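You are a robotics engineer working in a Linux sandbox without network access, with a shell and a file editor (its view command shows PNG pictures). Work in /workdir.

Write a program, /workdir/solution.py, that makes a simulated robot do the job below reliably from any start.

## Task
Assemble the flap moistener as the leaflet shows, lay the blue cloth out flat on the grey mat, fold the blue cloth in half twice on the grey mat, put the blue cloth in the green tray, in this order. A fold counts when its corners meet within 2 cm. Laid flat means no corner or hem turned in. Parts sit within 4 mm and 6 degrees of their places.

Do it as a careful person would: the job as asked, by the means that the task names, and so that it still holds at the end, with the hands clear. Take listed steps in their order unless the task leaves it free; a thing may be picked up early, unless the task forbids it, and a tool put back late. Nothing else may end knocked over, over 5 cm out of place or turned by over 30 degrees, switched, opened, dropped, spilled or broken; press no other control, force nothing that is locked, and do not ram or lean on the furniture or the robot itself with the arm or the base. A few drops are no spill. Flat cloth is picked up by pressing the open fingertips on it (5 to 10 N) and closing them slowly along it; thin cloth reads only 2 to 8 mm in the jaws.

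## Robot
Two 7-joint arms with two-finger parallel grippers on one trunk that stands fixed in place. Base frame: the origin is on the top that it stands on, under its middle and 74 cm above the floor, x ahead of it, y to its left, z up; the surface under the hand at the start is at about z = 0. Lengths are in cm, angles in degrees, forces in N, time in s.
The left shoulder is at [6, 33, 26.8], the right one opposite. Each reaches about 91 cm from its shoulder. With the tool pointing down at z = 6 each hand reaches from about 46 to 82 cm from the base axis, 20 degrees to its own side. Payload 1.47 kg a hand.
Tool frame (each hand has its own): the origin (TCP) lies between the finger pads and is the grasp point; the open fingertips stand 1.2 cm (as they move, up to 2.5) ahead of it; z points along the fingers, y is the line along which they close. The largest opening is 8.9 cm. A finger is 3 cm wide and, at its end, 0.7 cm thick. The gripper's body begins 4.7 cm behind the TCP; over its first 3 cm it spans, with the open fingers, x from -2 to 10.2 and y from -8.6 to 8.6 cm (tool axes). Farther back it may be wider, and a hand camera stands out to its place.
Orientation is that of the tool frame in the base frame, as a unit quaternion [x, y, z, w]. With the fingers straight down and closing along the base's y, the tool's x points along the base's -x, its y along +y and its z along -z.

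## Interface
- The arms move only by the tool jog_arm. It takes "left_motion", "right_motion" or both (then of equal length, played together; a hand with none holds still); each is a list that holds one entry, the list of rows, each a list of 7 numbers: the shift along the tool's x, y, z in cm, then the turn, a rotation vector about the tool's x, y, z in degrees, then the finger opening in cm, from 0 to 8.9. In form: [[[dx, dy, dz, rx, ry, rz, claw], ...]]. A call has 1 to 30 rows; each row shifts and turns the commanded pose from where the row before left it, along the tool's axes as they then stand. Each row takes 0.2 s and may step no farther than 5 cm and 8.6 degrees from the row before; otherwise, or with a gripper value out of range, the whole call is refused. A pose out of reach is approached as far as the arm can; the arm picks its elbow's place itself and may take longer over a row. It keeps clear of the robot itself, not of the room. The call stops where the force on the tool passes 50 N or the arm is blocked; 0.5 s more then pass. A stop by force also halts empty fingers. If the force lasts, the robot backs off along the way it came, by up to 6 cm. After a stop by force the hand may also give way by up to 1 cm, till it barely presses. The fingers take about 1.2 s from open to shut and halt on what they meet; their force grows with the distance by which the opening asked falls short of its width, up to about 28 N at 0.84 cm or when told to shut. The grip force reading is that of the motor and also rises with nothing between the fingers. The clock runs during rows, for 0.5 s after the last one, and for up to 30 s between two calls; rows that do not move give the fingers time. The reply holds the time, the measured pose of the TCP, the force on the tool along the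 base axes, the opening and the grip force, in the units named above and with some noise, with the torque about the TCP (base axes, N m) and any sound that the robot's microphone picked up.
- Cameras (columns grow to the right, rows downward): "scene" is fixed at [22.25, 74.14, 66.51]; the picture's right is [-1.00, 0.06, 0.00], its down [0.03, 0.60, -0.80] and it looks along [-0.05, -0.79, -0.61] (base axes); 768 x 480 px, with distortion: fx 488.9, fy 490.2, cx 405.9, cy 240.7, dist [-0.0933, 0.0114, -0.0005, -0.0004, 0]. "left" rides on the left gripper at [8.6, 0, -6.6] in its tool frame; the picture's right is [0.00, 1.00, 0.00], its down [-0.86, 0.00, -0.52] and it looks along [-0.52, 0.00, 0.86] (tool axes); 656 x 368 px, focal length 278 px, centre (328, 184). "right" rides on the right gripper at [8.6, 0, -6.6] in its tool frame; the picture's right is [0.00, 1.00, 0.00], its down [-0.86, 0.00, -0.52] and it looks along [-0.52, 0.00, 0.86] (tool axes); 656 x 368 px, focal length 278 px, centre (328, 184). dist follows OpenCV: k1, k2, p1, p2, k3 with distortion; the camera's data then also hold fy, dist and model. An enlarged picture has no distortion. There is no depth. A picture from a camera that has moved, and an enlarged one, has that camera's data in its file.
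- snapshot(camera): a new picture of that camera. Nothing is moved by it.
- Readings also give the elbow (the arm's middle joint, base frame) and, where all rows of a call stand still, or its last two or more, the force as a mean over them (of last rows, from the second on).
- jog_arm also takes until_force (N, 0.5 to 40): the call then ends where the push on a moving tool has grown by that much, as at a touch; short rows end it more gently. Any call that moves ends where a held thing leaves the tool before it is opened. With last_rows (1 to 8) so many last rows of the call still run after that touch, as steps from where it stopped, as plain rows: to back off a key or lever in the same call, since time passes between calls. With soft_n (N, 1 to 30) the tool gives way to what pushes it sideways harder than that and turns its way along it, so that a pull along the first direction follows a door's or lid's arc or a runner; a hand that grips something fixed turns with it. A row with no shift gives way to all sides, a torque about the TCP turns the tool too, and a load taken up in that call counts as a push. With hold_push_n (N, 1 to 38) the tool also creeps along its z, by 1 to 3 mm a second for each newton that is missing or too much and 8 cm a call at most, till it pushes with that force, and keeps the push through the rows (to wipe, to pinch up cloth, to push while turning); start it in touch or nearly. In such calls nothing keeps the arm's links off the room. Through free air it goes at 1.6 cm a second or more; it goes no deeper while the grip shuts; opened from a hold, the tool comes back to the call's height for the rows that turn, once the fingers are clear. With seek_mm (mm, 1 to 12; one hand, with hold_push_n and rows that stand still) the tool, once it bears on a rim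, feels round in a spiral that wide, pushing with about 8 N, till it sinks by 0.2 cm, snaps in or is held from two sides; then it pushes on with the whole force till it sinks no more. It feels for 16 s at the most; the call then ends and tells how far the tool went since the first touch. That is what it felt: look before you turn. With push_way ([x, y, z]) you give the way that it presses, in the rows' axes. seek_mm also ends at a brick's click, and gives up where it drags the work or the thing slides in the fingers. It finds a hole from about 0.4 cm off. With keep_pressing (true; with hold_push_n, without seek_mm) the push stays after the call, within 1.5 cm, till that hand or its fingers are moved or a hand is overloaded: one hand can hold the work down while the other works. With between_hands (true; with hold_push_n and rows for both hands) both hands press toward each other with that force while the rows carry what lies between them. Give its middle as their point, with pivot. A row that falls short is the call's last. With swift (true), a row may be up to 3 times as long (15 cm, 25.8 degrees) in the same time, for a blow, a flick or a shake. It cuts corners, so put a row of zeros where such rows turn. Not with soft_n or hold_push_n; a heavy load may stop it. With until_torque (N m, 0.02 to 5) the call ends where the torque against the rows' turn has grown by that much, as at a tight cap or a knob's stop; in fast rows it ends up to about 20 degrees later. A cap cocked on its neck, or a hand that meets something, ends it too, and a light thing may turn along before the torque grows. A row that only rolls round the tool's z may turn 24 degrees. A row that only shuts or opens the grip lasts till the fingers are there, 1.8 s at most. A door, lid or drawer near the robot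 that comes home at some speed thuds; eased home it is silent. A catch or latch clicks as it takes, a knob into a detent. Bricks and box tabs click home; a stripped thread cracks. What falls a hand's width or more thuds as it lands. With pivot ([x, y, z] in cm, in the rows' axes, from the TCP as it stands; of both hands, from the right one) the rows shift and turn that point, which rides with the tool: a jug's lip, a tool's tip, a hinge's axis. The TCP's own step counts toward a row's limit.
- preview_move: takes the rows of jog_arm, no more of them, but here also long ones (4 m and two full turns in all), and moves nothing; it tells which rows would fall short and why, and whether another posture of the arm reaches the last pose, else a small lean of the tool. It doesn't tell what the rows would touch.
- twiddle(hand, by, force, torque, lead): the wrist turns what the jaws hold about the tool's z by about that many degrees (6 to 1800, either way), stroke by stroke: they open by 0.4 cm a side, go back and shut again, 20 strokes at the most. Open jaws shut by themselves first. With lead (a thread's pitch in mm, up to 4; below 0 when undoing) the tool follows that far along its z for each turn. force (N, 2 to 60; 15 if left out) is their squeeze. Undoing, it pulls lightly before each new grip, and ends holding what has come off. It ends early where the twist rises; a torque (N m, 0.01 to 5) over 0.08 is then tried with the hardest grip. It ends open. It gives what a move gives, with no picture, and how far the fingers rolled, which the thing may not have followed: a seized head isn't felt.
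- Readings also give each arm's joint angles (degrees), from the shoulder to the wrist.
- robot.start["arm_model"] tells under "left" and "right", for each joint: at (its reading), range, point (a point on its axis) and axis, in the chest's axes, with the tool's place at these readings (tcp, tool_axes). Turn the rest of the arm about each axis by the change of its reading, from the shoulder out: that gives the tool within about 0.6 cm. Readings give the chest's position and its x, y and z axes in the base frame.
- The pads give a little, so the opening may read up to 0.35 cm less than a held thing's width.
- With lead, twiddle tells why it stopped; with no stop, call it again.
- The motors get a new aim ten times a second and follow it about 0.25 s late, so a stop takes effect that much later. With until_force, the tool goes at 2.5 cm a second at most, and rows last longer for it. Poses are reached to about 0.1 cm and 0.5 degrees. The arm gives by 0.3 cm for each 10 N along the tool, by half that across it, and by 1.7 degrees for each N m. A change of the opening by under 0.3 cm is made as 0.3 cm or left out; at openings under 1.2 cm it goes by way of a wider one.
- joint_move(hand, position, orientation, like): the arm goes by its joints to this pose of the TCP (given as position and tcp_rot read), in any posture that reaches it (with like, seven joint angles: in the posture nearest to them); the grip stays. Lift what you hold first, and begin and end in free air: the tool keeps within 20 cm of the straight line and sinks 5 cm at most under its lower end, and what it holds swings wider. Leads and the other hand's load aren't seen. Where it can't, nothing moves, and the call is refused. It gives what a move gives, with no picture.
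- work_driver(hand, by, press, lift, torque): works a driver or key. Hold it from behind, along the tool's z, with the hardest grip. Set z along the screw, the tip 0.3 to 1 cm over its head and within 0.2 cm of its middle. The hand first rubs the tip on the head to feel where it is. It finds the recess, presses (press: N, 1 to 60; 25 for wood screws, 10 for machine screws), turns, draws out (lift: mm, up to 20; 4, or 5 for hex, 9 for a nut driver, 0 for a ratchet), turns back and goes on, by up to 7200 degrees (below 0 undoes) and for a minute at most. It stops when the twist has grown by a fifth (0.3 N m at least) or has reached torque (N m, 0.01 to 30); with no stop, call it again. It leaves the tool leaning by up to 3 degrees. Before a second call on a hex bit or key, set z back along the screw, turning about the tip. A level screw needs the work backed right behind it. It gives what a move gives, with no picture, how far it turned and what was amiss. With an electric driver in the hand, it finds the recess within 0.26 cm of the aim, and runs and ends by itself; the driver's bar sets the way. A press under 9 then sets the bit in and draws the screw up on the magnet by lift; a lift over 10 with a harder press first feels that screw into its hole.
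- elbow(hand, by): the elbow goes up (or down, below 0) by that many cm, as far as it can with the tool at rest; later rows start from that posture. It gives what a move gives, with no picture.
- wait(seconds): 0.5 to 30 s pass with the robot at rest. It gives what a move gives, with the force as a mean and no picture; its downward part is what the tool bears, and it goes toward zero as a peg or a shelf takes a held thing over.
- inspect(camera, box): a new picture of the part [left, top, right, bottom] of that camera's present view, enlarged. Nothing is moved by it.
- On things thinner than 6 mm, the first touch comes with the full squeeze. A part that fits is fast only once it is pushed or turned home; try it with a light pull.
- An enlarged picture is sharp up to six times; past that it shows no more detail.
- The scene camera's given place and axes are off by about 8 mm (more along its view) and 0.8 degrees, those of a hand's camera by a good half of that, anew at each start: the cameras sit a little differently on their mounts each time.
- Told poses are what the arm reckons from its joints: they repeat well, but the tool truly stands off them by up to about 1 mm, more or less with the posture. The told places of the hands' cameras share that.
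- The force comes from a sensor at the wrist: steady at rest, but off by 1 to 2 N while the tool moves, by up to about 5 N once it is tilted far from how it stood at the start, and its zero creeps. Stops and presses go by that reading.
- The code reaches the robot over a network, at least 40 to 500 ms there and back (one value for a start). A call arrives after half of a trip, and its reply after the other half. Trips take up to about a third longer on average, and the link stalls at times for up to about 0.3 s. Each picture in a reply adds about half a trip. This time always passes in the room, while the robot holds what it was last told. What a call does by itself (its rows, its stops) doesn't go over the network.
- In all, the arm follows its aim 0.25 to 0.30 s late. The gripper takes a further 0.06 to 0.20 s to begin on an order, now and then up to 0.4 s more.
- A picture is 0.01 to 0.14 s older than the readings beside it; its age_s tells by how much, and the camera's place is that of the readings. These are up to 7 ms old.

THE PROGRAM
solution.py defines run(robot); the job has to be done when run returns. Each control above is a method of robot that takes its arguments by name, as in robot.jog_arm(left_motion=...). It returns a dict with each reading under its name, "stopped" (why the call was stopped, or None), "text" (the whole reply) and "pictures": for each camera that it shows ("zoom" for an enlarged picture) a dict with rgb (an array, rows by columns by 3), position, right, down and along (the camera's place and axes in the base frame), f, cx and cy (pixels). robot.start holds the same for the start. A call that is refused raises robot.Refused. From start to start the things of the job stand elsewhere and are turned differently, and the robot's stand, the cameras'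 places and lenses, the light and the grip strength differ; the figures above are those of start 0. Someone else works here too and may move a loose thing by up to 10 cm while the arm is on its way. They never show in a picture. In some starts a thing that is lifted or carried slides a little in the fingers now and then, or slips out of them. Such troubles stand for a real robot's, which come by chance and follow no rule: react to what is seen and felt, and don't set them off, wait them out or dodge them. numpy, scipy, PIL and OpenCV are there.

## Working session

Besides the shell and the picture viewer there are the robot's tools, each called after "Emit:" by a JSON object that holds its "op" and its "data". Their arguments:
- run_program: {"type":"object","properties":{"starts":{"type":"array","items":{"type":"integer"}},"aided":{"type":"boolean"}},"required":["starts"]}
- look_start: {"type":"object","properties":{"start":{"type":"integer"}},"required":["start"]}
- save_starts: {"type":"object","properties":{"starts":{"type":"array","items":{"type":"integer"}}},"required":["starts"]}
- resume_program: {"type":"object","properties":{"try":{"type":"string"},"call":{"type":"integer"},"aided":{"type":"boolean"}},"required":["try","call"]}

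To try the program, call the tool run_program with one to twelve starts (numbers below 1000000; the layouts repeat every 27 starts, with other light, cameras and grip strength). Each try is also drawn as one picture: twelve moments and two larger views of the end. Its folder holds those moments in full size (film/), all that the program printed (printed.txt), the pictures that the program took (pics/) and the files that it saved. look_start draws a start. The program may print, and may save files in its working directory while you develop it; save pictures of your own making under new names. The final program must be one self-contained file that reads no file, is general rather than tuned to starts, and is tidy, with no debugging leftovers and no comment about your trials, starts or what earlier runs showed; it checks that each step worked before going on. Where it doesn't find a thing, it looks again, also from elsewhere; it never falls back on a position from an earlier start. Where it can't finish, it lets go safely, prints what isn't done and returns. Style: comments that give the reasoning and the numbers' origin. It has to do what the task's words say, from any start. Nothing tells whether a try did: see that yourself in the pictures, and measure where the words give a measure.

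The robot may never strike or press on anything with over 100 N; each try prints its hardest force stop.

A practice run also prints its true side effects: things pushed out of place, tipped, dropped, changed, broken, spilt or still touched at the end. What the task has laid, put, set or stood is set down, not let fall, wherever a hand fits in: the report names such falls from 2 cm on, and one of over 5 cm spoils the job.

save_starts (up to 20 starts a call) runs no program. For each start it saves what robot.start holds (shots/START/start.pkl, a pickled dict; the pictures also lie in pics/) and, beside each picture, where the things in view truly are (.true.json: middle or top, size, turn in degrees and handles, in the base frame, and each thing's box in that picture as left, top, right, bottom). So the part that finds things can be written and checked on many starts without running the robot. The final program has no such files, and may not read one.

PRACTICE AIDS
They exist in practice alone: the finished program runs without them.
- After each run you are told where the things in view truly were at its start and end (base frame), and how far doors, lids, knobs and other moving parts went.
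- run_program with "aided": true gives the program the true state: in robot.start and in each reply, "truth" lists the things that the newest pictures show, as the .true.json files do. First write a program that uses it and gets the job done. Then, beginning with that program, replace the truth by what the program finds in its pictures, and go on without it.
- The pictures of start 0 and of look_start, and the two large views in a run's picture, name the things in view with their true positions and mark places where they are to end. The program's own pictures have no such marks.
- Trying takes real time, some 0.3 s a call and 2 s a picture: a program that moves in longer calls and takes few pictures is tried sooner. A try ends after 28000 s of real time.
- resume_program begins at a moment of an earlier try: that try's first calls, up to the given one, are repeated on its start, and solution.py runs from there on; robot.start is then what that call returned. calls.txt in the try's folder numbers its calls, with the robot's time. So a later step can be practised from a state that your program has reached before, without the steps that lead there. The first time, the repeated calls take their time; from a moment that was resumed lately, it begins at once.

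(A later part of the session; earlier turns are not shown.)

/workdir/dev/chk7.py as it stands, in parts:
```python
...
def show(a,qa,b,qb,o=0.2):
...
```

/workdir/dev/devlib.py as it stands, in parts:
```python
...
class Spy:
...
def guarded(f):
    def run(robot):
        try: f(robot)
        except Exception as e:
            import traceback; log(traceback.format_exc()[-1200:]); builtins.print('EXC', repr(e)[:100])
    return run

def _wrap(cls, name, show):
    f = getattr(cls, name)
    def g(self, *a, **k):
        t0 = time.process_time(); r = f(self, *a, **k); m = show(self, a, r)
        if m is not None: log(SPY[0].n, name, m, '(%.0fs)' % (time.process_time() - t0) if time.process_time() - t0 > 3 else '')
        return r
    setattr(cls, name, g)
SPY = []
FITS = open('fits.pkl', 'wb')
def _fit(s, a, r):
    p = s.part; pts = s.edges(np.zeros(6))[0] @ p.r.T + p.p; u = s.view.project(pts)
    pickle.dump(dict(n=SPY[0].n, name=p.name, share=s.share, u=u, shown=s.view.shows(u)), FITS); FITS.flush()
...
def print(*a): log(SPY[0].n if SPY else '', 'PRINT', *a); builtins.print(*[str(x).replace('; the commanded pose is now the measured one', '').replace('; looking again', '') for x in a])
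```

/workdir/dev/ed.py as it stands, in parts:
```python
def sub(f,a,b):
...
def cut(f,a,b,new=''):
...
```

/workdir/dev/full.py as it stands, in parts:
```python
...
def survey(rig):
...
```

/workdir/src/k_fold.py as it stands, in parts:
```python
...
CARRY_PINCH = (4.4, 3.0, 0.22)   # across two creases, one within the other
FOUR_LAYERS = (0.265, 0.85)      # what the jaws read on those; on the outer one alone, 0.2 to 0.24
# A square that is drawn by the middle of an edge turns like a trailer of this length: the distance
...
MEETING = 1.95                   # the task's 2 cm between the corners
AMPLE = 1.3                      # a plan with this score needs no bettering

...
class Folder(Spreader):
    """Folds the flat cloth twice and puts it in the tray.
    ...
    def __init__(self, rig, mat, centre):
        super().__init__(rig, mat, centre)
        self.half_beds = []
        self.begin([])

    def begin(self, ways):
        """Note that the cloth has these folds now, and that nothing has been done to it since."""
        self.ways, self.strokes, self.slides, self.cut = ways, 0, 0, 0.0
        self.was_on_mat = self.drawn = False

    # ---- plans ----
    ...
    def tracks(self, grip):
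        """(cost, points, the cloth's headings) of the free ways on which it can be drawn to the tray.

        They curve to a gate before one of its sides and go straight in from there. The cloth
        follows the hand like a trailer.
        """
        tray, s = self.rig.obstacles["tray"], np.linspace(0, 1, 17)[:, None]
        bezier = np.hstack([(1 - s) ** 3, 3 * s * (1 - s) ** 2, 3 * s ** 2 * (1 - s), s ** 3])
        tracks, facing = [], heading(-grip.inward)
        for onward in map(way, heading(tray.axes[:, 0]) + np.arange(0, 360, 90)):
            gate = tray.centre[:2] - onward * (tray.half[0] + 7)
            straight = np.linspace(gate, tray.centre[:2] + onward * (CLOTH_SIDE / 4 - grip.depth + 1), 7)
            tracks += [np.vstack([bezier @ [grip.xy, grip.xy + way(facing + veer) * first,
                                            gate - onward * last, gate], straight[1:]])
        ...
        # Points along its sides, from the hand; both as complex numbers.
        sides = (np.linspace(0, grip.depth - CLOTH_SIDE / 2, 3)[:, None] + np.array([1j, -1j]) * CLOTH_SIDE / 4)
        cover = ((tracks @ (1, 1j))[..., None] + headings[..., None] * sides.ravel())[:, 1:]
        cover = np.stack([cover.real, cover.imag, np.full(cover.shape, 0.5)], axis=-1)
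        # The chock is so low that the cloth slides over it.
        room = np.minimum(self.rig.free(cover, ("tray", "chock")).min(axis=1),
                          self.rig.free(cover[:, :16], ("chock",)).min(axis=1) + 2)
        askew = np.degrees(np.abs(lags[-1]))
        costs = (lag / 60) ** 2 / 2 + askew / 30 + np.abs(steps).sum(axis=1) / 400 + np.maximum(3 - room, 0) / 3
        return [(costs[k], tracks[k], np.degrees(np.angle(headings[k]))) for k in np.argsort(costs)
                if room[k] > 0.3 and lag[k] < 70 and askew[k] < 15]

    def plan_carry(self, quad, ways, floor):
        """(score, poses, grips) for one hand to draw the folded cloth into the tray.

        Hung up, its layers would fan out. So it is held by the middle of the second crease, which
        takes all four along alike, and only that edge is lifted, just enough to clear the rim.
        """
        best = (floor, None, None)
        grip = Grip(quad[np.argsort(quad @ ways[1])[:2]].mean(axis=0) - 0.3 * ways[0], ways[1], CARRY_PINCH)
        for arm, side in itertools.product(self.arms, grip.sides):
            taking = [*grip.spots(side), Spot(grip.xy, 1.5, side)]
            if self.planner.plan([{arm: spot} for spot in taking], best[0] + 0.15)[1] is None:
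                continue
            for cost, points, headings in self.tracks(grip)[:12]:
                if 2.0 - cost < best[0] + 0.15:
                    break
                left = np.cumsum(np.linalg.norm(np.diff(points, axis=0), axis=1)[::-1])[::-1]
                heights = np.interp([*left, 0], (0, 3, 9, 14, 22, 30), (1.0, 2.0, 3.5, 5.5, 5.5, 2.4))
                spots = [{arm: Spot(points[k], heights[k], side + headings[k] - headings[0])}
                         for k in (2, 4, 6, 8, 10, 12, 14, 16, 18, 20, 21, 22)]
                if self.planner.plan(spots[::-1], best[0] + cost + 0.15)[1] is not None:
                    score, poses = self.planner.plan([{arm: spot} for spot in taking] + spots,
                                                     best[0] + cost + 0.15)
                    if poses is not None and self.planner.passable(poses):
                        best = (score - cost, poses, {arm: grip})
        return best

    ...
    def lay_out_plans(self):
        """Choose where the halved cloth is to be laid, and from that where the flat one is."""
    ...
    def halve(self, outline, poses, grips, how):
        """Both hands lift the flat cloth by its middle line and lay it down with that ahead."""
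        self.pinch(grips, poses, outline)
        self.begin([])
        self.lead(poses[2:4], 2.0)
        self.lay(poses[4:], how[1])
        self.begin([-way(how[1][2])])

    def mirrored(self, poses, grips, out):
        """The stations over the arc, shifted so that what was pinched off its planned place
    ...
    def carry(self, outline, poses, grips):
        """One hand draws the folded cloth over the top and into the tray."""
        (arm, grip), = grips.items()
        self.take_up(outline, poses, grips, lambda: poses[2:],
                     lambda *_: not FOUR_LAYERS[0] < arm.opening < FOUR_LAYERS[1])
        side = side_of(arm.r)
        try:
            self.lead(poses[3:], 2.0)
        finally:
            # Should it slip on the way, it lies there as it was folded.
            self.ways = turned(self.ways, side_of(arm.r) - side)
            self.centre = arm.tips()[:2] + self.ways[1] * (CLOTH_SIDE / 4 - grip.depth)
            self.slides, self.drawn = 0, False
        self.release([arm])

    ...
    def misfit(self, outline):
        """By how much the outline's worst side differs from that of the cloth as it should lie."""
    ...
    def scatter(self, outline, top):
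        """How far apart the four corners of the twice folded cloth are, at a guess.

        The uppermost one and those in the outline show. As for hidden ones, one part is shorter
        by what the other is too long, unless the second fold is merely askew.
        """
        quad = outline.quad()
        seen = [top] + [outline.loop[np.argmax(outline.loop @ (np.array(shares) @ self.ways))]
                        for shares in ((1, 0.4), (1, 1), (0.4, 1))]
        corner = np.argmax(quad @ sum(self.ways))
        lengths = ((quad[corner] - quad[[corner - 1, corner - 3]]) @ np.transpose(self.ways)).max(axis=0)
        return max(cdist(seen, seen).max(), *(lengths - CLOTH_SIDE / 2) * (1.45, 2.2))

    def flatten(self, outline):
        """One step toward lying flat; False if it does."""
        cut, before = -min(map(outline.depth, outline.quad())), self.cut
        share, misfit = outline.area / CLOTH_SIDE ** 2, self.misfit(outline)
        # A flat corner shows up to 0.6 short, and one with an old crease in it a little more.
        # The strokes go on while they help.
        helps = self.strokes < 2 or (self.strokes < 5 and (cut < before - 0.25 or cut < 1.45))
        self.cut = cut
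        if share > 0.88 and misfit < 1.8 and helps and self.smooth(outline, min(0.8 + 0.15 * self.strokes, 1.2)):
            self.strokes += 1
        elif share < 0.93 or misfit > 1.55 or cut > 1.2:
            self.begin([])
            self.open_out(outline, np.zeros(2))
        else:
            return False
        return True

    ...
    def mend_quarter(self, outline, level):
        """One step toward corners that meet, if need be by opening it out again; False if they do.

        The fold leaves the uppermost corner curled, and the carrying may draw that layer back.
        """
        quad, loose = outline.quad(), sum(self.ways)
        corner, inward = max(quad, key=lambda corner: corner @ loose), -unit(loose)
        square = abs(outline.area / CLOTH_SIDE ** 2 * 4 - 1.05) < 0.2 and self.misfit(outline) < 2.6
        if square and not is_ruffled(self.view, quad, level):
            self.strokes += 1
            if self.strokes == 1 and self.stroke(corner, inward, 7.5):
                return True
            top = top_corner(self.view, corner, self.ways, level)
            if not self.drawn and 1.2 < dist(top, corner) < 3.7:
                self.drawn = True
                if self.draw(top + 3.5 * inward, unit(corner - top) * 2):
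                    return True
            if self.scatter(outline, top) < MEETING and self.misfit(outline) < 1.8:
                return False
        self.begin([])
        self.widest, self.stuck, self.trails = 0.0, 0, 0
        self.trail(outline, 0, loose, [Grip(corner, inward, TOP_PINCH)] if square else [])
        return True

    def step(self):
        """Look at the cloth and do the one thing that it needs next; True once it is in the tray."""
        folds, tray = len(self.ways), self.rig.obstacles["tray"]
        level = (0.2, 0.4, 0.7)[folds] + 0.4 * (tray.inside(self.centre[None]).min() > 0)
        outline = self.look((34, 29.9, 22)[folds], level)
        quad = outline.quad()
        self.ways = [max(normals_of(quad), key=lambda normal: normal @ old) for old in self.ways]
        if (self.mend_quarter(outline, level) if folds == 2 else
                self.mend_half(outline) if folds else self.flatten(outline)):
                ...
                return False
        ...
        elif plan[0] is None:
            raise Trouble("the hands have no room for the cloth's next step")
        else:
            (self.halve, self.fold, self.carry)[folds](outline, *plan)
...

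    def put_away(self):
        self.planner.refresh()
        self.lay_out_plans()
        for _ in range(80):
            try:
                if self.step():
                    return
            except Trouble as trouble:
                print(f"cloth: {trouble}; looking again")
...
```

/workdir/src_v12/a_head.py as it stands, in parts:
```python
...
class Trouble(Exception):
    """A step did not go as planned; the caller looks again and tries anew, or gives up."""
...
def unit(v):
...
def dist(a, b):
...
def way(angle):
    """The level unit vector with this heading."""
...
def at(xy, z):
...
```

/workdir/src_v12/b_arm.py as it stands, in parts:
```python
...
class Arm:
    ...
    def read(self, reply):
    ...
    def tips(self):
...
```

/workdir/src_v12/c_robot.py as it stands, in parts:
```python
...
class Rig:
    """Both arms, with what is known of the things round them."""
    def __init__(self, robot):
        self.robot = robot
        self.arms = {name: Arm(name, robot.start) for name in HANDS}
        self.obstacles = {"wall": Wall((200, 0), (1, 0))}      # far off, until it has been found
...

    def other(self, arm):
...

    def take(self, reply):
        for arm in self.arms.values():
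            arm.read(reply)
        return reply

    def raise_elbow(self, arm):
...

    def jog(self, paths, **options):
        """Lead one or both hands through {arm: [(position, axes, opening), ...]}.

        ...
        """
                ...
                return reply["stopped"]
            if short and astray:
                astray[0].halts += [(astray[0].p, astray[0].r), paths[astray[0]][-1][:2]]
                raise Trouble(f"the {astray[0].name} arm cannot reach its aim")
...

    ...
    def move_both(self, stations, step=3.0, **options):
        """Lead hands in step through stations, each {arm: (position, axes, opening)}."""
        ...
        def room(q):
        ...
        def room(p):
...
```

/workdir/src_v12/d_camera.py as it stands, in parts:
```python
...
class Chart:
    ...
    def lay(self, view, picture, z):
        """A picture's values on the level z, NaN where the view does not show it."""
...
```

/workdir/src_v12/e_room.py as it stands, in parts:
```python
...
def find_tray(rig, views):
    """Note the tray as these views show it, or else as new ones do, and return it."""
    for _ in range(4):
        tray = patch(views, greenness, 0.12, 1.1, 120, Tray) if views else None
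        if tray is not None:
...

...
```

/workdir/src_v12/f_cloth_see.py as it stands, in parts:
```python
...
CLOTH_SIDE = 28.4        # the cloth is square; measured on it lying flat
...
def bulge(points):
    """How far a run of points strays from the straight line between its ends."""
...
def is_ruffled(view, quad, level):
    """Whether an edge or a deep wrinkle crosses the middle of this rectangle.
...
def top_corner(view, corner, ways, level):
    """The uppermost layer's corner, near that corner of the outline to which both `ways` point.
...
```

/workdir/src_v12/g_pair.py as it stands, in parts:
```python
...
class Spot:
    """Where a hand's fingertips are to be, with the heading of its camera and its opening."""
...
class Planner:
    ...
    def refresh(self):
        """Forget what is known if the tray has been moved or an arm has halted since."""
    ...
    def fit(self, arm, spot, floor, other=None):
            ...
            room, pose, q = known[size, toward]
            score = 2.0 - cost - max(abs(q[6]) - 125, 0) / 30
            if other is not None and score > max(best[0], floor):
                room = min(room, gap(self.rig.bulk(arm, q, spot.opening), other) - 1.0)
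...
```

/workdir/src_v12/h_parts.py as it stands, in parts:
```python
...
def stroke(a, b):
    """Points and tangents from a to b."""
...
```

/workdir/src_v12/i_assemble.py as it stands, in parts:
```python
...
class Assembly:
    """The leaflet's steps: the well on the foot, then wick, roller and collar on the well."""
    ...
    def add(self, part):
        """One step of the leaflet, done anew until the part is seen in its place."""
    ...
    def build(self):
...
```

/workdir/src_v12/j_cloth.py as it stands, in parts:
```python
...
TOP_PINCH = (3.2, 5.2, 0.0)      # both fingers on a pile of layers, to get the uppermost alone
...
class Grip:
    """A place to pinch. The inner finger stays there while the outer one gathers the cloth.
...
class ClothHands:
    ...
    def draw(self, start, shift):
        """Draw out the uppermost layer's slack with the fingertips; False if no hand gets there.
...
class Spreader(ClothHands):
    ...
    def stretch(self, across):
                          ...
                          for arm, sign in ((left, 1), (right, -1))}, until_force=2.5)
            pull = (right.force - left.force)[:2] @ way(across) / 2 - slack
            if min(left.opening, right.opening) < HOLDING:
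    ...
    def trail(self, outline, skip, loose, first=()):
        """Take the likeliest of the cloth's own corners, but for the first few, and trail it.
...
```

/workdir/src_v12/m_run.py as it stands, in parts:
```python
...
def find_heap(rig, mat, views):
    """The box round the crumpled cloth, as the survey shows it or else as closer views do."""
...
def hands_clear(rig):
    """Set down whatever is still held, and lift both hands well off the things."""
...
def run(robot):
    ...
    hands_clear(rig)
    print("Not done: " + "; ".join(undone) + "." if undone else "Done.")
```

```bash
cd /workdir/dev; python3 - <<'EOF'
from ed import *
# --- rig: clock, second go with the elbows up
sub(C,'''        self.robot = robot
        self.arms =''','''        self.robot, self.time = robot, 0.0
        self.arms =''')
sub(C,'''    def take(self, reply):
''','''    def take(self, reply):
        self.time = reply.get("time_s", self.time)
''')
sub(C,'''    def jog(self, paths, **options):''','''    def jog(self, paths, retry=True, **options):''')
sub(C,'''            if short and astray:
                astray[0].halts''','''            if short and astray and retry and not options:
                # Mostly an elbow has wandered into the way. With both raised, the rest may go.
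                path = paths[astray[0]]
                reached = np.argmin([dist(p, astray[0].p) for p, _, _ in path[:count]])
                for arm in paths:
                    self.raise_elbow(arm)
                return self.move_both([{arm: paths[arm][k] for arm in paths} for k in range(
                    min(reached + 1, len(path) - 1), len(path))], 4.5, retry=False)
            if short and astray:
                astray[0].halts''')
sub(G,'''            score = 2.0 - cost - max(abs(q[6]) - 125, 0) / 30
''','''            # Near its stops a joint jerks: the wrist's roll, and the elbow while the hand presses.
            score = (2.0 - cost - max(abs(q[6]) - 125, 0) / 30
                     - (spot.tip[2] <= 0) * max(q[3] - 174, 0) / 3)
''')
cut(J,'''        for _ in range(4):
            count = int((39''','''            pull = (right.force''','''        signs = {left: 1, right: -1}
        for _ in range(5):
            count = int((39 - dist(left.tips(), right.tips())) / 0.4 / len(signs))
            halts = {arm: len(arm.halts) for arm in signs}
            try:
                self.rig.jog({arm: [(arm.aim_p + at(way(across), 0) * sign * 0.4 * k, arm.aim_r, 0)
                                    for k in range(1, max(count, 1) + 1)]
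                              for arm, sign in signs.items()}, until_force=2.5)
            except Trouble:
                # An arm that can go no farther leaves the rest to the other.
                signs = {arm: signs[arm] for arm in signs if len(arm.halts) == halts[arm]}
                if not signs:
                    raise
                for arm in halts:
                    del arm.halts[halts[arm]:]
''')
sub(K,"FOUR_LAYERS = (0.265, 0.85)      # what the jaws read on those; on the outer one alone, 0.2 to 0.24","FOUR_LAYERS = (0.295, 0.85)      # what the jaws read on those; on the outer one alone, 0.2 to 0.27")
sub(K,"AMPLE = 1.3 ","PATIENCE = 1750.0                # seconds on the robot's clock after which it gives up\nROUND = 450.0                    # about as long as it takes to spread and fold the cloth anew\nAMPLE = 1.3 ")
sub(K,'''        self.was_on_mat = self.drawn = False
''','''        self.draws, self.was_on_mat, self.passed = 0, False, False
''')
sub(K,"        self.half_beds = []\n","        self.half_beds, self.neat = [], False\n")
sub(K,'''        """(cost, points, the cloth's headings) of the free ways on which it can be drawn to the tray.

        They curve to a gate before one of its sides and go straight in from there. The cloth
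        follows the hand like a trailer.
''','''        """(cost, points, the cloth's headings, whether it is barred) of the ways to the tray.

        They curve to a gate before one of its sides and go straight in from there. The cloth
        follows the hand like a trailer.
''')
cut(K,'''        costs = (lag / 60)''','''    def plan_carry''','''        costs = ((lag / 60) ** 2 / 2 + askew / 30 + np.abs(steps).sum(axis=1) / 400
                 + np.where(room < 0.3, 1.2, np.maximum(3 - room, 0) / 3))
        return [(costs[k], tracks[k], np.degrees(np.angle(headings[k])), room[k] < 0.3)
                for k in np.argsort(costs) if lag[k] < 70 and askew[k] < 15]

''')
sub(K,'''        takes all four along alike, and only that edge is lifted, just enough to clear the rim.
''','''        takes all four along alike, and only that edge is lifted, just enough to clear the rim.
        It is hung up only if the moistener, 7.3 cm high, bars every way.
''')
sub(K,"for cost, points, headings in self.tracks(grip)[:12]:","for cost, points, headings, barred in self.tracks(grip)[:16]:")
cut(K,"                heights = np.interp(","                spots = [{arm: Spot(points[k]",'''                heights = np.minimum(1.5 + 1.3 * (left[0] - np.r_[left, 0]), np.interp(
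                    [*left, 0], (0, 3, 9, 14, 22, 30),
                    (1.0, 3.5, 9, 12.5, 17, 20) if barred else (1.0, 2.0, 3.5, 5.5, 5.5, 2.4)))
''')
sub(K,'''        self.lay(poses[4:], how[1])
        self.begin([-way(how[1][2])])
''','''        self.begin([-way(how[1][2])])
        self.lay(poses[4:], how[1])
''')
sub(K,"            self.slides, self.drawn = 0, False\n","            self.slides = self.draws = 0\n")
cut(K,'''        The uppermost one and those in the outline show.''','''    def flatten''','''        The uppermost one and those in the outline show. As for hidden ones, one part is shorter
        by what the other is too long, unless the second fold is merely askew. That tells only
        as long as no slide or pinch has let the crease bulge.
        """
        quad = outline.quad()
        seen = [top] + [outline.loop[np.argmax(outline.loop @ (np.array(shares) @ self.ways))]
                        for shares in ((1, 0.4), (1, 1), (0.4, 1))]
        corner = np.argmax(quad @ sum(self.ways))
        edges = quad[corner] - quad[[corner - 1, corner - 3]]
        excess = (edges @ np.transpose(self.ways)).max(axis=0) - CLOTH_SIDE / 2
        return max(cdist(seen, seen).max(), *excess * (1.4, 2.1) * (not self.passed))

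''')
cut(K,'''        square = abs(outline.area''','''    def step(self)''','''        if abs(outline.area / CLOTH_SIDE ** 2 * 4 - 1.05) > 0.2 or self.misfit(outline) > 2.6:
            self.begin_anew(outline)
            return True
        self.strokes += 1
        if self.strokes == 1 and self.stroke(corner, inward, 7.5):
            return True
        top = top_corner(self.view, corner, self.ways, level)
        self.neat = (self.scatter(outline, top) < MEETING and self.misfit(outline) < 1.8
                     and not is_ruffled(self.view, quad, level))
        if self.draws < 2 - self.neat and 1.2 < dist(top, corner) < 4.2:
            self.draws += 1
            if self.draw(top + 3.5 * inward, unit(corner - top) * 2):
                return True
        # With no time left for another round, a doubtful fold is better than none.
        self.passed = self.neat or self.rig.time > PATIENCE - ROUND
        if not self.passed:
            self.begin_anew(outline, [Grip(corner, inward, TOP_PINCH)])
        return not self.passed

    def begin_anew(self, outline, first=()):
        """Pull the cloth open by one of its own corners; by the grips `first`, if it can."""
        loose = sum(self.ways, np.zeros(2))
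        self.begin([])
        self.widest, self.stuck, self.trails = 0.0, 0, 0
        self.trail(outline, 0, loose, first)

''')
sub(K,'''            raise Trouble("the hands have no room for the cloth's next step")
''','''            self.begin_anew(outline)
''')
cut(K,'''    def put_away(self):''','''            try:
                if self.step''','''    def put_away(self):
        """Take one step after another until the cloth lies folded in the tray."""
        self.planner.refresh()
        self.lay_out_plans()
        # Once it is folded, the little that is left is done even after time.
        while self.rig.time < PATIENCE + 70 * len(self.ways):
''')
sub(K,'''                if self.step():
                    return
''','''                if self.step():
                    return self.neat
''')
sub(K,'''"""Take one step after another until the cloth lies folded in the tray."""''','''"""Work until the cloth lies folded in the tray; False if its corners may not meet."""''')
cut(M,'''def run(robot):''','''    print("Not done''','''def run(robot):
    rig = Rig(robot)
    undone = ["assemble the flap moistener", "lay the cloth flat, fold it and put it in the tray"]
    try:
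        mat, views = survey(rig)
        find_tray(rig, views)
        assembly = Assembly(rig, mat, views)
        rig.obstacles["cloth"] = find_heap(rig, mat, views)
        assembly.build()
        undone.pop(0)
        neat = Folder(rig, mat, rig.obstacles.pop("cloth").centre).put_away()
        undone = [] if neat else ["make sure that the cloth's corners meet within 2 cm"]
    except Exception as fault:      # whatever it is, the hands have to let go safely
        print(f"Giving up: {fault}.")
    with contextlib.suppress(Trouble, robot.Refused):
        hands_clear(rig)
''')
EOF
./build.sh; sed -n 1,115p ../src/a_head.py
```

```text
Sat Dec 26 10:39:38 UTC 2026
"""Assemble the flap moistener, lay the blue cloth flat, fold it twice and put it in the tray.

Lengths are in cm, angles in degrees and forces in N, all in the robot's base frame.
"""
import cmath
import contextlib
import functools
import itertools
import math

import cv2
import numpy as np
from scipy import ndimage, optimize
from scipy.spatial.distance import cdist
from scipy.spatial.transform import Rotation

UP = np.array([0.0, 0.0, 1.0])
HANDS = ("left", "right")


class Trouble(Exception):
    """A step did not go as planned; the caller looks again and tries anew, or gives up."""


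# ---------------------------------------------------------------------------------------------
# Small geometry
# ---------------------------------------------------------------------------------------------

def unit(v):
    v = np.asarray(v, float)
    return v / max(math.hypot(*v), 1e-9)


def dist(a, b):
    return math.hypot(*np.subtract(a, b))


def wrap(angle, period=360.0):
    return (angle + period / 2) % period - period / 2


def heading(v):
    return math.degrees(math.atan2(v[1], v[0]))


def way(angle):
    """The level unit vector with this heading."""
    return np.array([math.cos(math.radians(angle)), math.sin(math.radians(angle))])


def at(xy, z):
    return np.array([xy[0], xy[1], z], float)


def turn(axis, angle):
    """The matrix of a turn about a unit axis."""
    x, y, z = map(float, axis)
    s, c = math.sin(math.radians(angle)), math.cos(math.radians(angle))
    d = 1 - c
    return np.array([[d * x * x + c, d * x * y - s * z, d * x * z + s * y],
                     [d * x * y + s * z, d * y * y + c, d * y * z - s * x],
                     [d * x * z - s * y, d * y * z + s * x, d * z * z + c]])


def rotvec(matrix):
    return Rotation.from_matrix(matrix).as_rotvec(degrees=True)


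def from_rotvec(vector):
    return turn(unit(vector), math.hypot(*vector))


def hand_down(side, pitch=0.0, roll=0.0):
    """Tool axes with the fingers down and the hand's camera standing out toward heading `side`.

    A positive pitch swings the fingertips toward the camera's side, a positive roll swings
    them toward the tool's -y.
    """
    flip = np.diag([1.0, -1.0, -1.0])
    return turn(UP, side) @ flip @ turn((0, 1, 0), pitch) @ turn((1, 0, 0), roll)


def side_of(r):
    """The heading toward which the camera of a hand with these axes stands out."""
    return heading((r[0, 0] - r[1, 1], r[1, 0] + r[0, 1]))


class Box:
    """An upright box that the arms keep away from."""

    def __init__(self, xy, yaw, length, width, top, bottom=0.0):
        self.centre = at(xy, (top + bottom) / 2)
        self.axes = turn(UP, yaw)
        self.half = np.array([length, width, top - bottom]) / 2
        self.radius = math.hypot(*self.half)

    def distance(self, points):
        beyond = np.abs(self.axes.T @ (points - self.centre).T) - self.half[:, None]
        return np.hypot.reduce(np.maximum(beyond, 0)) + np.minimum(beyond.max(axis=0), 0)

    def corners(self):
        signs = np.array(list(itertools.product((-1, 1), repeat=3)))
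        return self.centre + (signs * self.half) @ self.axes.T


class Wall:
    """The half space beyond an upright plane."""

    def __init__(self, xy, normal):
        self.centre, self.normal, self.radius = at(xy, 0), unit(normal), math.inf

    def distance(self, points):
        return (self.centre - points)[:, :2] @ self.normal
```

```bash
cd /workdir; awk 'length>100' solution.py | wc -l; awk 'length>110' solution.py | wc -l; awk 'length>100{print length}' solution.py | sort -n | uniq -c | tr '\n' ';'; echo; grep -n -i "start [0-9]\|run [0-9]\|trial\|earlier run\|debug\|TODO\|truth\|batch\|layout" solution.py | cut -c1-140; sed -n 300,410p src/c_robot.py
```

```text
73
15
     15 101;     11 102;      7 103;      5 104;      5 105;      7 106;      1 107;      2 108;      2 109;      3 110;      2 111;      2 112;      1 113;      1 115;      1 119;      1 128;      1 130;      1 159;      1 171;      1 175;      1 185;      1 193;      1 363;
3484:        for x in r.get('truth', []): s.T.setdefault(x['name'], {}).update(x)
3489:            s.pics[:] = s.pics[-1:]; s.pics.append(dict(n=s.n, tag=tag, cam=c, pic=q, truth=r.get('truth'), read={k: v for k, v in s.la
3506:def truth_obstacles(rig, T):

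        if arm.busy or (aside(arm.q, 8) == 8 and not always):
            return
        other, parks = self.bulk(self.other(arm)), []
        for bearing, radius in itertools.product(range(-135, 136, 15), (30, 40)):
            pose = at(arm.base + radius * way(bearing), 36), hand_down(bearing)
            q = arm.posture(*pose)
            if self.clearance(arm, q, FULL_OPEN, (), other) > 2.5:
                parks.append((aside(q, 12) - np.abs(q - arm.q)[:4].max() / 30, q, pose))
        for _, q, pose in sorted(parks, key=lambda park: -park[0]):
            postures = self.route(arm, q, arm.opening, other)
            if postures is not None:
                return self.drive(arm, postures, (*pose, arm.claw))
        raise Trouble(f"the {arm.name} arm cannot make way")

    def regroup(self):
        """After trouble: lift both hands and park them well apart, to begin afresh from there."""
        for arm in self.arms.values():
            arm.busy = False
            self.withdraw(arm)
        waiting = sorted(self.arms.values(), key=lambda arm: -dist(arm.p[:2], arm.base))
        for arm in waiting * 2:
            with contextlib.suppress(Trouble):
                if arm in waiting:
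                    self.make_way(arm, self.bulk(self.other(arm)), always=True)
                    waiting.remove(arm)

    def travel(self, arm, p, r, claw=None, skip=(), load=(), also_clear=None):
        """Take the hand to a pose anywhere, round the known obstacles and the other arm."""
        claw = arm.claw if claw is None else claw
        p, widest, other = np.asarray(p, float), max(claw, arm.opening), self.other(arm)
        goal = self.best_posture(arm, p, r, claw, skip, self.fixed_bulk(other))[1]
        postures = None if goal is None else self.route(
            arm, goal, widest, self.fixed_bulk(other), skip, load)
        if postures is not None and not other.busy:
            swept = [self.bulk(arm, q, widest) for q in postures[::-2]]
            self.make_way(other, np.vstack(swept + ([] if also_clear is None else [also_clear])))
            postures = self.route(arm, goal, widest, self.bulk(other), skip, load)
        if postures is None:
            arm.halts.append((p, r))
            raise Trouble(f"the {arm.name} arm has no free way to {np.round(p)}")
        self.drive(arm, postures, (p, r, claw))

    def drive(self, arm, postures, end):
        if abs(arm.q[2]) > FAR_SWUNG:
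            self.raise_elbow(arm)
        path = [(*arm.pose(q), end[2]) for q in postures[:-1]] + [end]
        path = [pose for a, b in zip([(arm.aim_p, arm.aim_r, end[2])] + path, path)
                for pose in self.line(a, b, 4.8)]
        stopped = self.jog({arm: path})
        if stopped:
            if not arm.busy:
                self.withdraw(arm)
            raise Trouble(stopped)
        # The robot picks the elbow's place itself; bring it back where it has wandered.
        off = np.abs(arm.q - postures[-1])
        if (off[2] > 22 or off.max() > 90) and arm.p[2] > 12 and not arm.busy:
            with contextlib.suppress(Trouble):
                self.repose(arm, postures[-1])

    def withdraw(self, arm, height=12.0):
        """Take a hand up and out of a tight place, by short steps toward more room."""
        other = self.bulk(self.other(arm))
        steps = [3 * UP] + [at(way(angle) * 3, rise) for rise in (3, 0) for angle in range(0, 360, 45)]

        def room(p):
            return min(self.clearance(arm, arm.follow(p, arm.r, arm.q), arm.claw, (), other), 2.0)

        for _ in range(10):
            if arm.p[2] > height and room(arm.p) > 1:
                return
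            step = max(steps, key=lambda step: room(arm.p + step) + step[2] / 5)
            try:
                self.move(arm, arm.p + step, arm.r, until_force=8)
            except Trouble:
                steps = [other_step for other_step in steps if other_step is not step]

    # ---- looking ----

    def look(self, arm, points=None):
        """A view from this hand's camera; enlarged to these points, if any are given."""
        if points is None:
            picture = self.robot.snapshot(camera=arm.name)["pictures"][arm.name]
        else:
            box = arm.frame_round(points)
            picture = self.robot.inspect(camera=arm.name, box=box)["pictures"]["zoom"]
        own, other = arm.spheres(arm.q, arm.opening)[:arm.first[5]], self.other(arm)
        view = View(picture, arm, np.vstack([MAST, own, other.spheres(other.q, other.opening)]))
        if "leaflet" in self.obstacles:
            hide_leaflet(view, self.obstacles["leaflet"])
        return view

    def look_down(self, points, distance, enlarge=False, not_from=None):
        """Take an idle hand to where its camera shows these points well, and return its view."""
        middle, options = np.mean(points, axis=0), []
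        for arm in [arm for arm in self.arms.values() if not arm.busy]:
            other = self.fixed_bulk(self.other(arm))
            for side, tilt in itertools.product(range(0, 360, 30), (0, 12, 24)):
                # The fingers fill the foot of the picture, so the points go 7 degrees higher up.
                r = hand_down(side, CAMERA_LEAN - 7 - tilt)
                eye = middle - distance * (r @ turn((0, 1, 0), 7 - CAMERA_LEAN))[:, 2]
                p = eye - r @ CAMERA_AT
                q = arm.posture(p, r)
                room = self.clearance(arm, q, FULL_OPEN, (), other)
                if room < 1.5 or (not_from is not None and dist(eye, not_from) < distance / 4):
                    continue
                sight = np.vstack([beads(eye + (x - eye) * 0.3, x + UP * 2, 1.5) for x in points])
                robot = np.vstack([MAST, other, self.bulk(arm, q)[:arm.first[5]]])
                score = (min(room, 3) + min(gap(sight, robot), 0) - tilt / 20
                         - np.abs(q - arm.q).max() / 80 - max(abs(q[6]) - 110, 0) / 30)
                options.append((score, arm, p, r, sight))
```

```bash
cd /workdir/dev; cat > final.sh <<'EOF'
#!/bin/bash
cd /workdir; cat src/[a-y]_*.py > solution.py; python3 -m py_compile solution.py; wc -l solution.py; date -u
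EOF
chmod +x final.sh; grep "look area\|release" ../runs/103_start12/log.txt | awk '$1>165 && $1<445' | sed -e 's/ sides.*//' -e 's/  */ /g' | cut -c1-70 | tr '\n' ';'; H=30 python3 seq.py 6 0.8 103_start12 165 445
```

```text
170 release r [ 11.01 -26.29 25.82] 89 0.24;183 release l [10.91 8.59 1.61] -90 0.27;204 look area 0.30 long 29;212 release l [25.01 15.93 0.83] -46 0.33;220 look area 0.41 long 29;231 release r [24.83 15.81 0.83] 4 0.33;239 look area 0.41 long 29;248 release r [24.78 15.61 0.89] 147 0.27;253 look area 0.37 long 26;260 release l [ 27.28 -25.14 0.56] -54 0.33;267 look area 0.41 long 32;278 release l [25.41 6.49 0.61] -45 0.12 r [ 46.3 -14.03 0.62] -44 0.2;283 look area 0.34 long 32;291 release r [24.64 15.69 0.8 ] 69 0.24;300 look area 0.31 long 28;308 release r [24.85 15.54 0.85] -4 0.24;317 look area 0.37 long 28;324 release r [29.06 -2.92 9.48] 43 0.00;333 look area 0.37 long 28;344 release l [ 27.23 -25.06 0.47] -10 0.24;349 look area 0.43 long 31;360 release l [25.25 6.9 1.03] -45 0.39 r [ 46.42 -14.2 0.65] 135 0.21;365 look area 0.39 long 35;373 release l [ 27.11 -25.4 0.63] 21 0.33;377 look area 0.38 long 31;384 release l [ 27.11 -25.44 0.62] -25 0.24;388 look area 0.34 long 29;395 release l [ 26.89 -25.66 0.95] -11 0.27;399 look area 0.39 long 28;407 release r [24.94 15.33 0.69] 11 0.27;415 look area 0.40 long 28;423 release r [24.62 15.66 0.57] 40 0.36;431 look area 0.31 long 29;439 release r [24.76 15.5 0.75] -22 0.27;
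```

View /workdir/view/a.png

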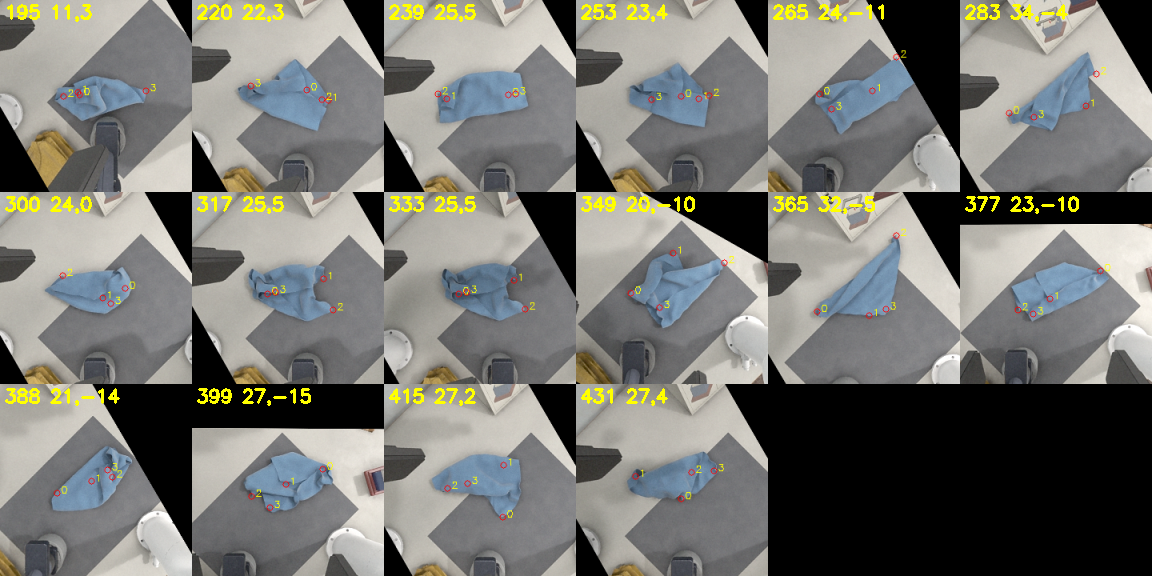

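```bash
cd /workdir; cp -r src src_v13; cat > dev/wrap.py <<'EOF'
import ast, glob, io, tokenize, re
def brackets(src):
    st, at = [], {}
    toks = list(tokenize.generate_tokens(io.StringIO(src).readline))
    for i, t in enumerate(toks):
        if t.type == tokenize.OP and t.string in ')]}': st.pop()
        at.setdefault(t.start[0], []).append((t, list(st), toks[i - 1]))
        if t.type == tokenize.OP and t.string in '([{':
            nxt = toks[i + 1]
            st.append((t.start[0], t.end[1]) if nxt.type != tokenize.NL else (t.start[0], toks[i + 2].start[1]))
    return at
for f in sorted(glob.glob('src/*.py')):
    src = open(f).read(); tree = ast.dump(ast.parse(src)); skip = set()
    while True:
        L = src.split('\n'); n = next((k for k, l in enumerate(L) if len(l) > 100 and l not in skip), None)
        if n is None: break
        line, best = L[n], None
        toks = brackets(src).get(n + 1, [])
        for k, (t, st, prev) in enumerate(toks):
            if not st or k == 0 or t.start[1] > 101 or t.type in (tokenize.NL, tokenize.COMMENT) or line[t.start[1] - 1] != ' ': continue
            kind = 0 if t.string in ('for', 'if', 'else', 'and', 'or') else 1 if prev.string == ',' else 2 if t.string in '+-' else 3.5 if t.string in ('*', '/', '@', 'in') else None
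            col = st[-1][1]
            if kind is None or col + len(line) - t.start[1] > 100: continue
            # brackets opened after the break and still open at the line's end would lose their alignment
            if len(toks[-1][1]) > len(st) and toks[-1][1][-1][0] == n + 1: continue
            cost = 2.2 * len(st) + kind - t.start[1] / 60
            if best is None or cost < best[0]: best = (cost, t.start[1], col)
        if best is None: skip.add(line); print('%s:%d:%s' % (f, n + 1, line)); continue
        L[n:n + 1] = [line[:best[1]].rstrip(), ' ' * best[2] + line[best[1]:]]; src = '\n'.join(L)
    assert ast.dump(ast.parse(src)) == tree; open(f, 'w').write(src)
EOF
python3 dev/wrap.py; diff -r src_v13 src | grep "^>" | cut -c1-104
```

```text
src/b_arm.py:220:        """The links, the gripper's body, the fingers and their load as spheres in the base frame."""
src/i_assemble.py:121:        """Where a part belongs: under the middle of its bearer's rim, which is what is seen best."""
src/i_assemble.py:170:        """Slide the foot a little if the hands cannot work at it, or if it is in the cloth's way."""
src/i_assemble.py:214:        """Slide a part that is hemmed in to where a hand has more room than `now`, if there is any."""
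src/i_assemble.py:353:        """The tool's pose that has the held part level, in line with this yaw and its origin there."""
src/j_cloth.py:12:WIDEST = 8.0             # jaws that are pressed down wide open cannot open further to shed the cloth
src/j_cloth.py:184:        """Open these hands and lift them off the cloth, on to the station `away` if one is given."""
src/j_cloth.py:301:        self.width, self.depth, self.held_in, self.twist, self.low = width, depth, held_in, twist, low
src/j_cloth.py:427:        """(score, poses, grips, how to lay) for the best of these (inside, left grip, right grip)."""
src/j_cloth.py:470:        """Take two corners, draw them taut and lay the cloth from them; False if the hands cannot."""
src/j_cloth.py:589:            self.slide(outline, outline.centre + min(shifts, key=lambda shift: np.hypot(*shift) / 8 - sum(
src/k_fold.py:385:        if share > 0.88 and misfit < 1.8 and helps and self.smooth(outline, min(0.8 + 0.15 * self.strokes, 1.2)):
src/k_fold.py:438:        """Look at the cloth and do the one thing that it needs next; True once it is in the tray."""
>         x, y, z = (c * x - s * z, y, s * x + c * z) if index % 2 else (c * x + s * y, c * y - s * x,
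>                                                                        z)
>         steps = eye + np.sin(angles) * self.twists + (1
>                                                       - np.cos(angles)) * self.twists @ self.twists
>         lean, swing, elbow, roll = map(math.radians,
>                                        (q[1], q[2] * self.mirror, q[3], q[6] * self.mirror))
>         frames, own = self.frames(q)[:,
>                                      :3], np.concatenate([self.shape, hand_shape(opening), *load])
>             if sum(dist(p, there) < 5 and np.vdot(r, axes) > 2.7
>                    for there, axes in arm.halts[-10:]) > 1:
>                 *(thing.distance(flat) for name, thing in self.obstacles.items()
>                   if name not in skip)]
>         steps = [3 * UP] + [at(way(angle) * 3, rise) for rise in (3, 0)
>                             for angle in range(0, 360, 45)]
>             if len(run) > 2 and 19 < dist(first.xy,
>                                           last.xy) < CLOTH_SIDE + 2 and length < CLOTH_SIDE + 6:
>             points = corner - spans[..., None] * along - (depths + slope * (spans - 4))[...,
>                                                                                         None] * out
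>             rise, border = (ndimage.gaussian_filter(np.float32(values), (3, 1.8),
>                                                     order=(0, 1)) / step
>         return tuple(round(10 * float(v))
>                      for v in (*self.tip, self.side % 360, self.opening, *self.lean))
>         state = np.r_[self.rig.obstacles["tray"].centre,
>                       [len(a.halts) for a in self.rig.arms.values()]]
>             if least < floor or any(abs(fits[arm][2][6] - before[arm][2][6]) > 130
>                                     for arm in before):
>             path += rig.line(path[-1], pose[arm],
>                              count=int(dist(path[-1][0], pose[arm][0]) / 8) + 1)
>         bed = Box(self.mat[:2] + along * (MAT_SIZE[0] - CLOTH_SIDE) / 2, self.mat[2], CLOTH_SIDE,
>                   CLOTH_SIDE, 1)
>                 room = self.best_way(part, self.takings(part), self.seat_of(part),
>                                      self.bearer(part).yaw)[0]
>             room = min(rig.best_posture(arm, p + step, r, 0, skip, other)[0]
>                        for step in (0 * UP, high, shift))
>             if room < -0.7 and part.p[2] < 0.5 and part is not self.roller and self.draw_out(part,
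>                                                                                              room):
>         return cls(corner.xy + corner.inward * max(corner.cut - 1.0, 0), corner.inward,
>                    CORNER_PINCH)
>             return np.array([0, np.sign(r[:2, 1] @ self.inward) * (gap + 0.7) / 2,
>                              tip_lead(opening)])
>                     area, distance, size < 30 and not views, views[0].pose()[0] if views
>                     else None)))
>         inward = unit(unit(outline.centre - corner)
>                       + unit(edge - corner) * np.clip(cut - 1.5, 0, 2))
>         aside = np.clip(-0.38 ** 2 * outline.area * np.radians(swing) / (dist(goal, middle) + 1),
>                         -8, 8)
>                 Spot(middle + (goal - middle) * s
>                      + way(heading(lead) + swing * s) * np.hypot(*lead) * share,
>         return [self.abreast(end - toward * back, across, span - 0.4 * share, z, cameras,
>                              twist * share)
>                 self.abreast((middle + goal) / 2, across + swing / 2, span, max(left[2], 26),
>                              cameras),
>                     holds = {arm: (at(grips[arm].hold(), 0), side)
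>                              for arm, side in zip(self.arms, sides)}
>                     score, poses, how = self.best_bed(drape, beds, holds, span, inside, down,
>                                                       best[0])
>                 lines.append((abs(v) / 25 + abs(u) / 50 + abs(slant) / 80
>                               + dist(tip[:2], start) / 100
>                               - (self.ease(start + 3 * onward) + self.ease(end)) / 3, start,
>                               onward))
>         high = [arm for arm in busy if arm.opening > HOLDING and arm.claw == 0
>                 and arm.tips()[2] > 6]
>         shifts = [bed[1] - outline.centre for bed in self.beds(SQUARE)
>                   if dist(bed[1], outline.centre) > 4]
>             hems = [((a + b) / 2 - middle) @ along
>                     for a, b in (quad[[k, k - 1]], quad[[k - 2, k - 3]])]
>                     if self.planner.plan([{arm: spot} for spot in spots[7:10]], floor + cost)[1]),
>                                           5)
>             order, grips = np.argsort(quad @ out), [self.grip_at(quad, k, out, crease)
>                                                     for k in range(4)]
>             folded = np.array([(corner + quad[goals.get(k, k)]) / 2
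>                                for k, corner in enumerate(quad)])
>                         best = (score - cost, poses, dict(zip(self.arms, (grips[k] for k in held))),
>                                 out)
>             straight = np.linspace(gate,
>                                    tray.centre[:2] + onward * (CLOTH_SIDE / 4 - grip.depth + 1), 7)
>                        for veer, first,
>                        last in itertools.product(range(-60, 61, 20), (8, 20, 32), (3, 12, 22))
>         sides = (np.linspace(0, grip.depth - CLOTH_SIDE / 2, 3)[:, None]
>                  + np.array([1j, -1j]) * CLOTH_SIDE / 4)
>         grip = Grip(quad[np.argsort(quad @ ways[1])[:2]].mean(axis=0) - 0.3 * ways[0], ways[1],
>                     CARRY_PINCH)
>                 options.append((3 * self.off_mat(place) + dist(middle, now) / 100
>                                 + max(1.5 - room, 0) / 3
>             (4 * self.off_mat(place) + 0.3 * (self.overhang(place) > -1)
>              + dist(place.mean(axis=0), goal) / 40
>              + abs(wrap(heading(new[0]) - heading(ways[0]), 180)) / 300, place.mean(axis=0),
>              heading(-new[0]))
>         return np.sum((view.sample(navy(view),
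>                                    pixels[None])[0] > CLOTH_BLUE) & view.shows(pixels)) > 1
>         better = self.site(self.ways, outline.centre, enough if self.was_on_mat and plan[0]
>                            else -6.0)
>         views = views + [rig.look_down(Box(mat[:2] + 15 * way(bearing), 0, 20, 20,
>                                            0).corners()[::2], 50)]
```

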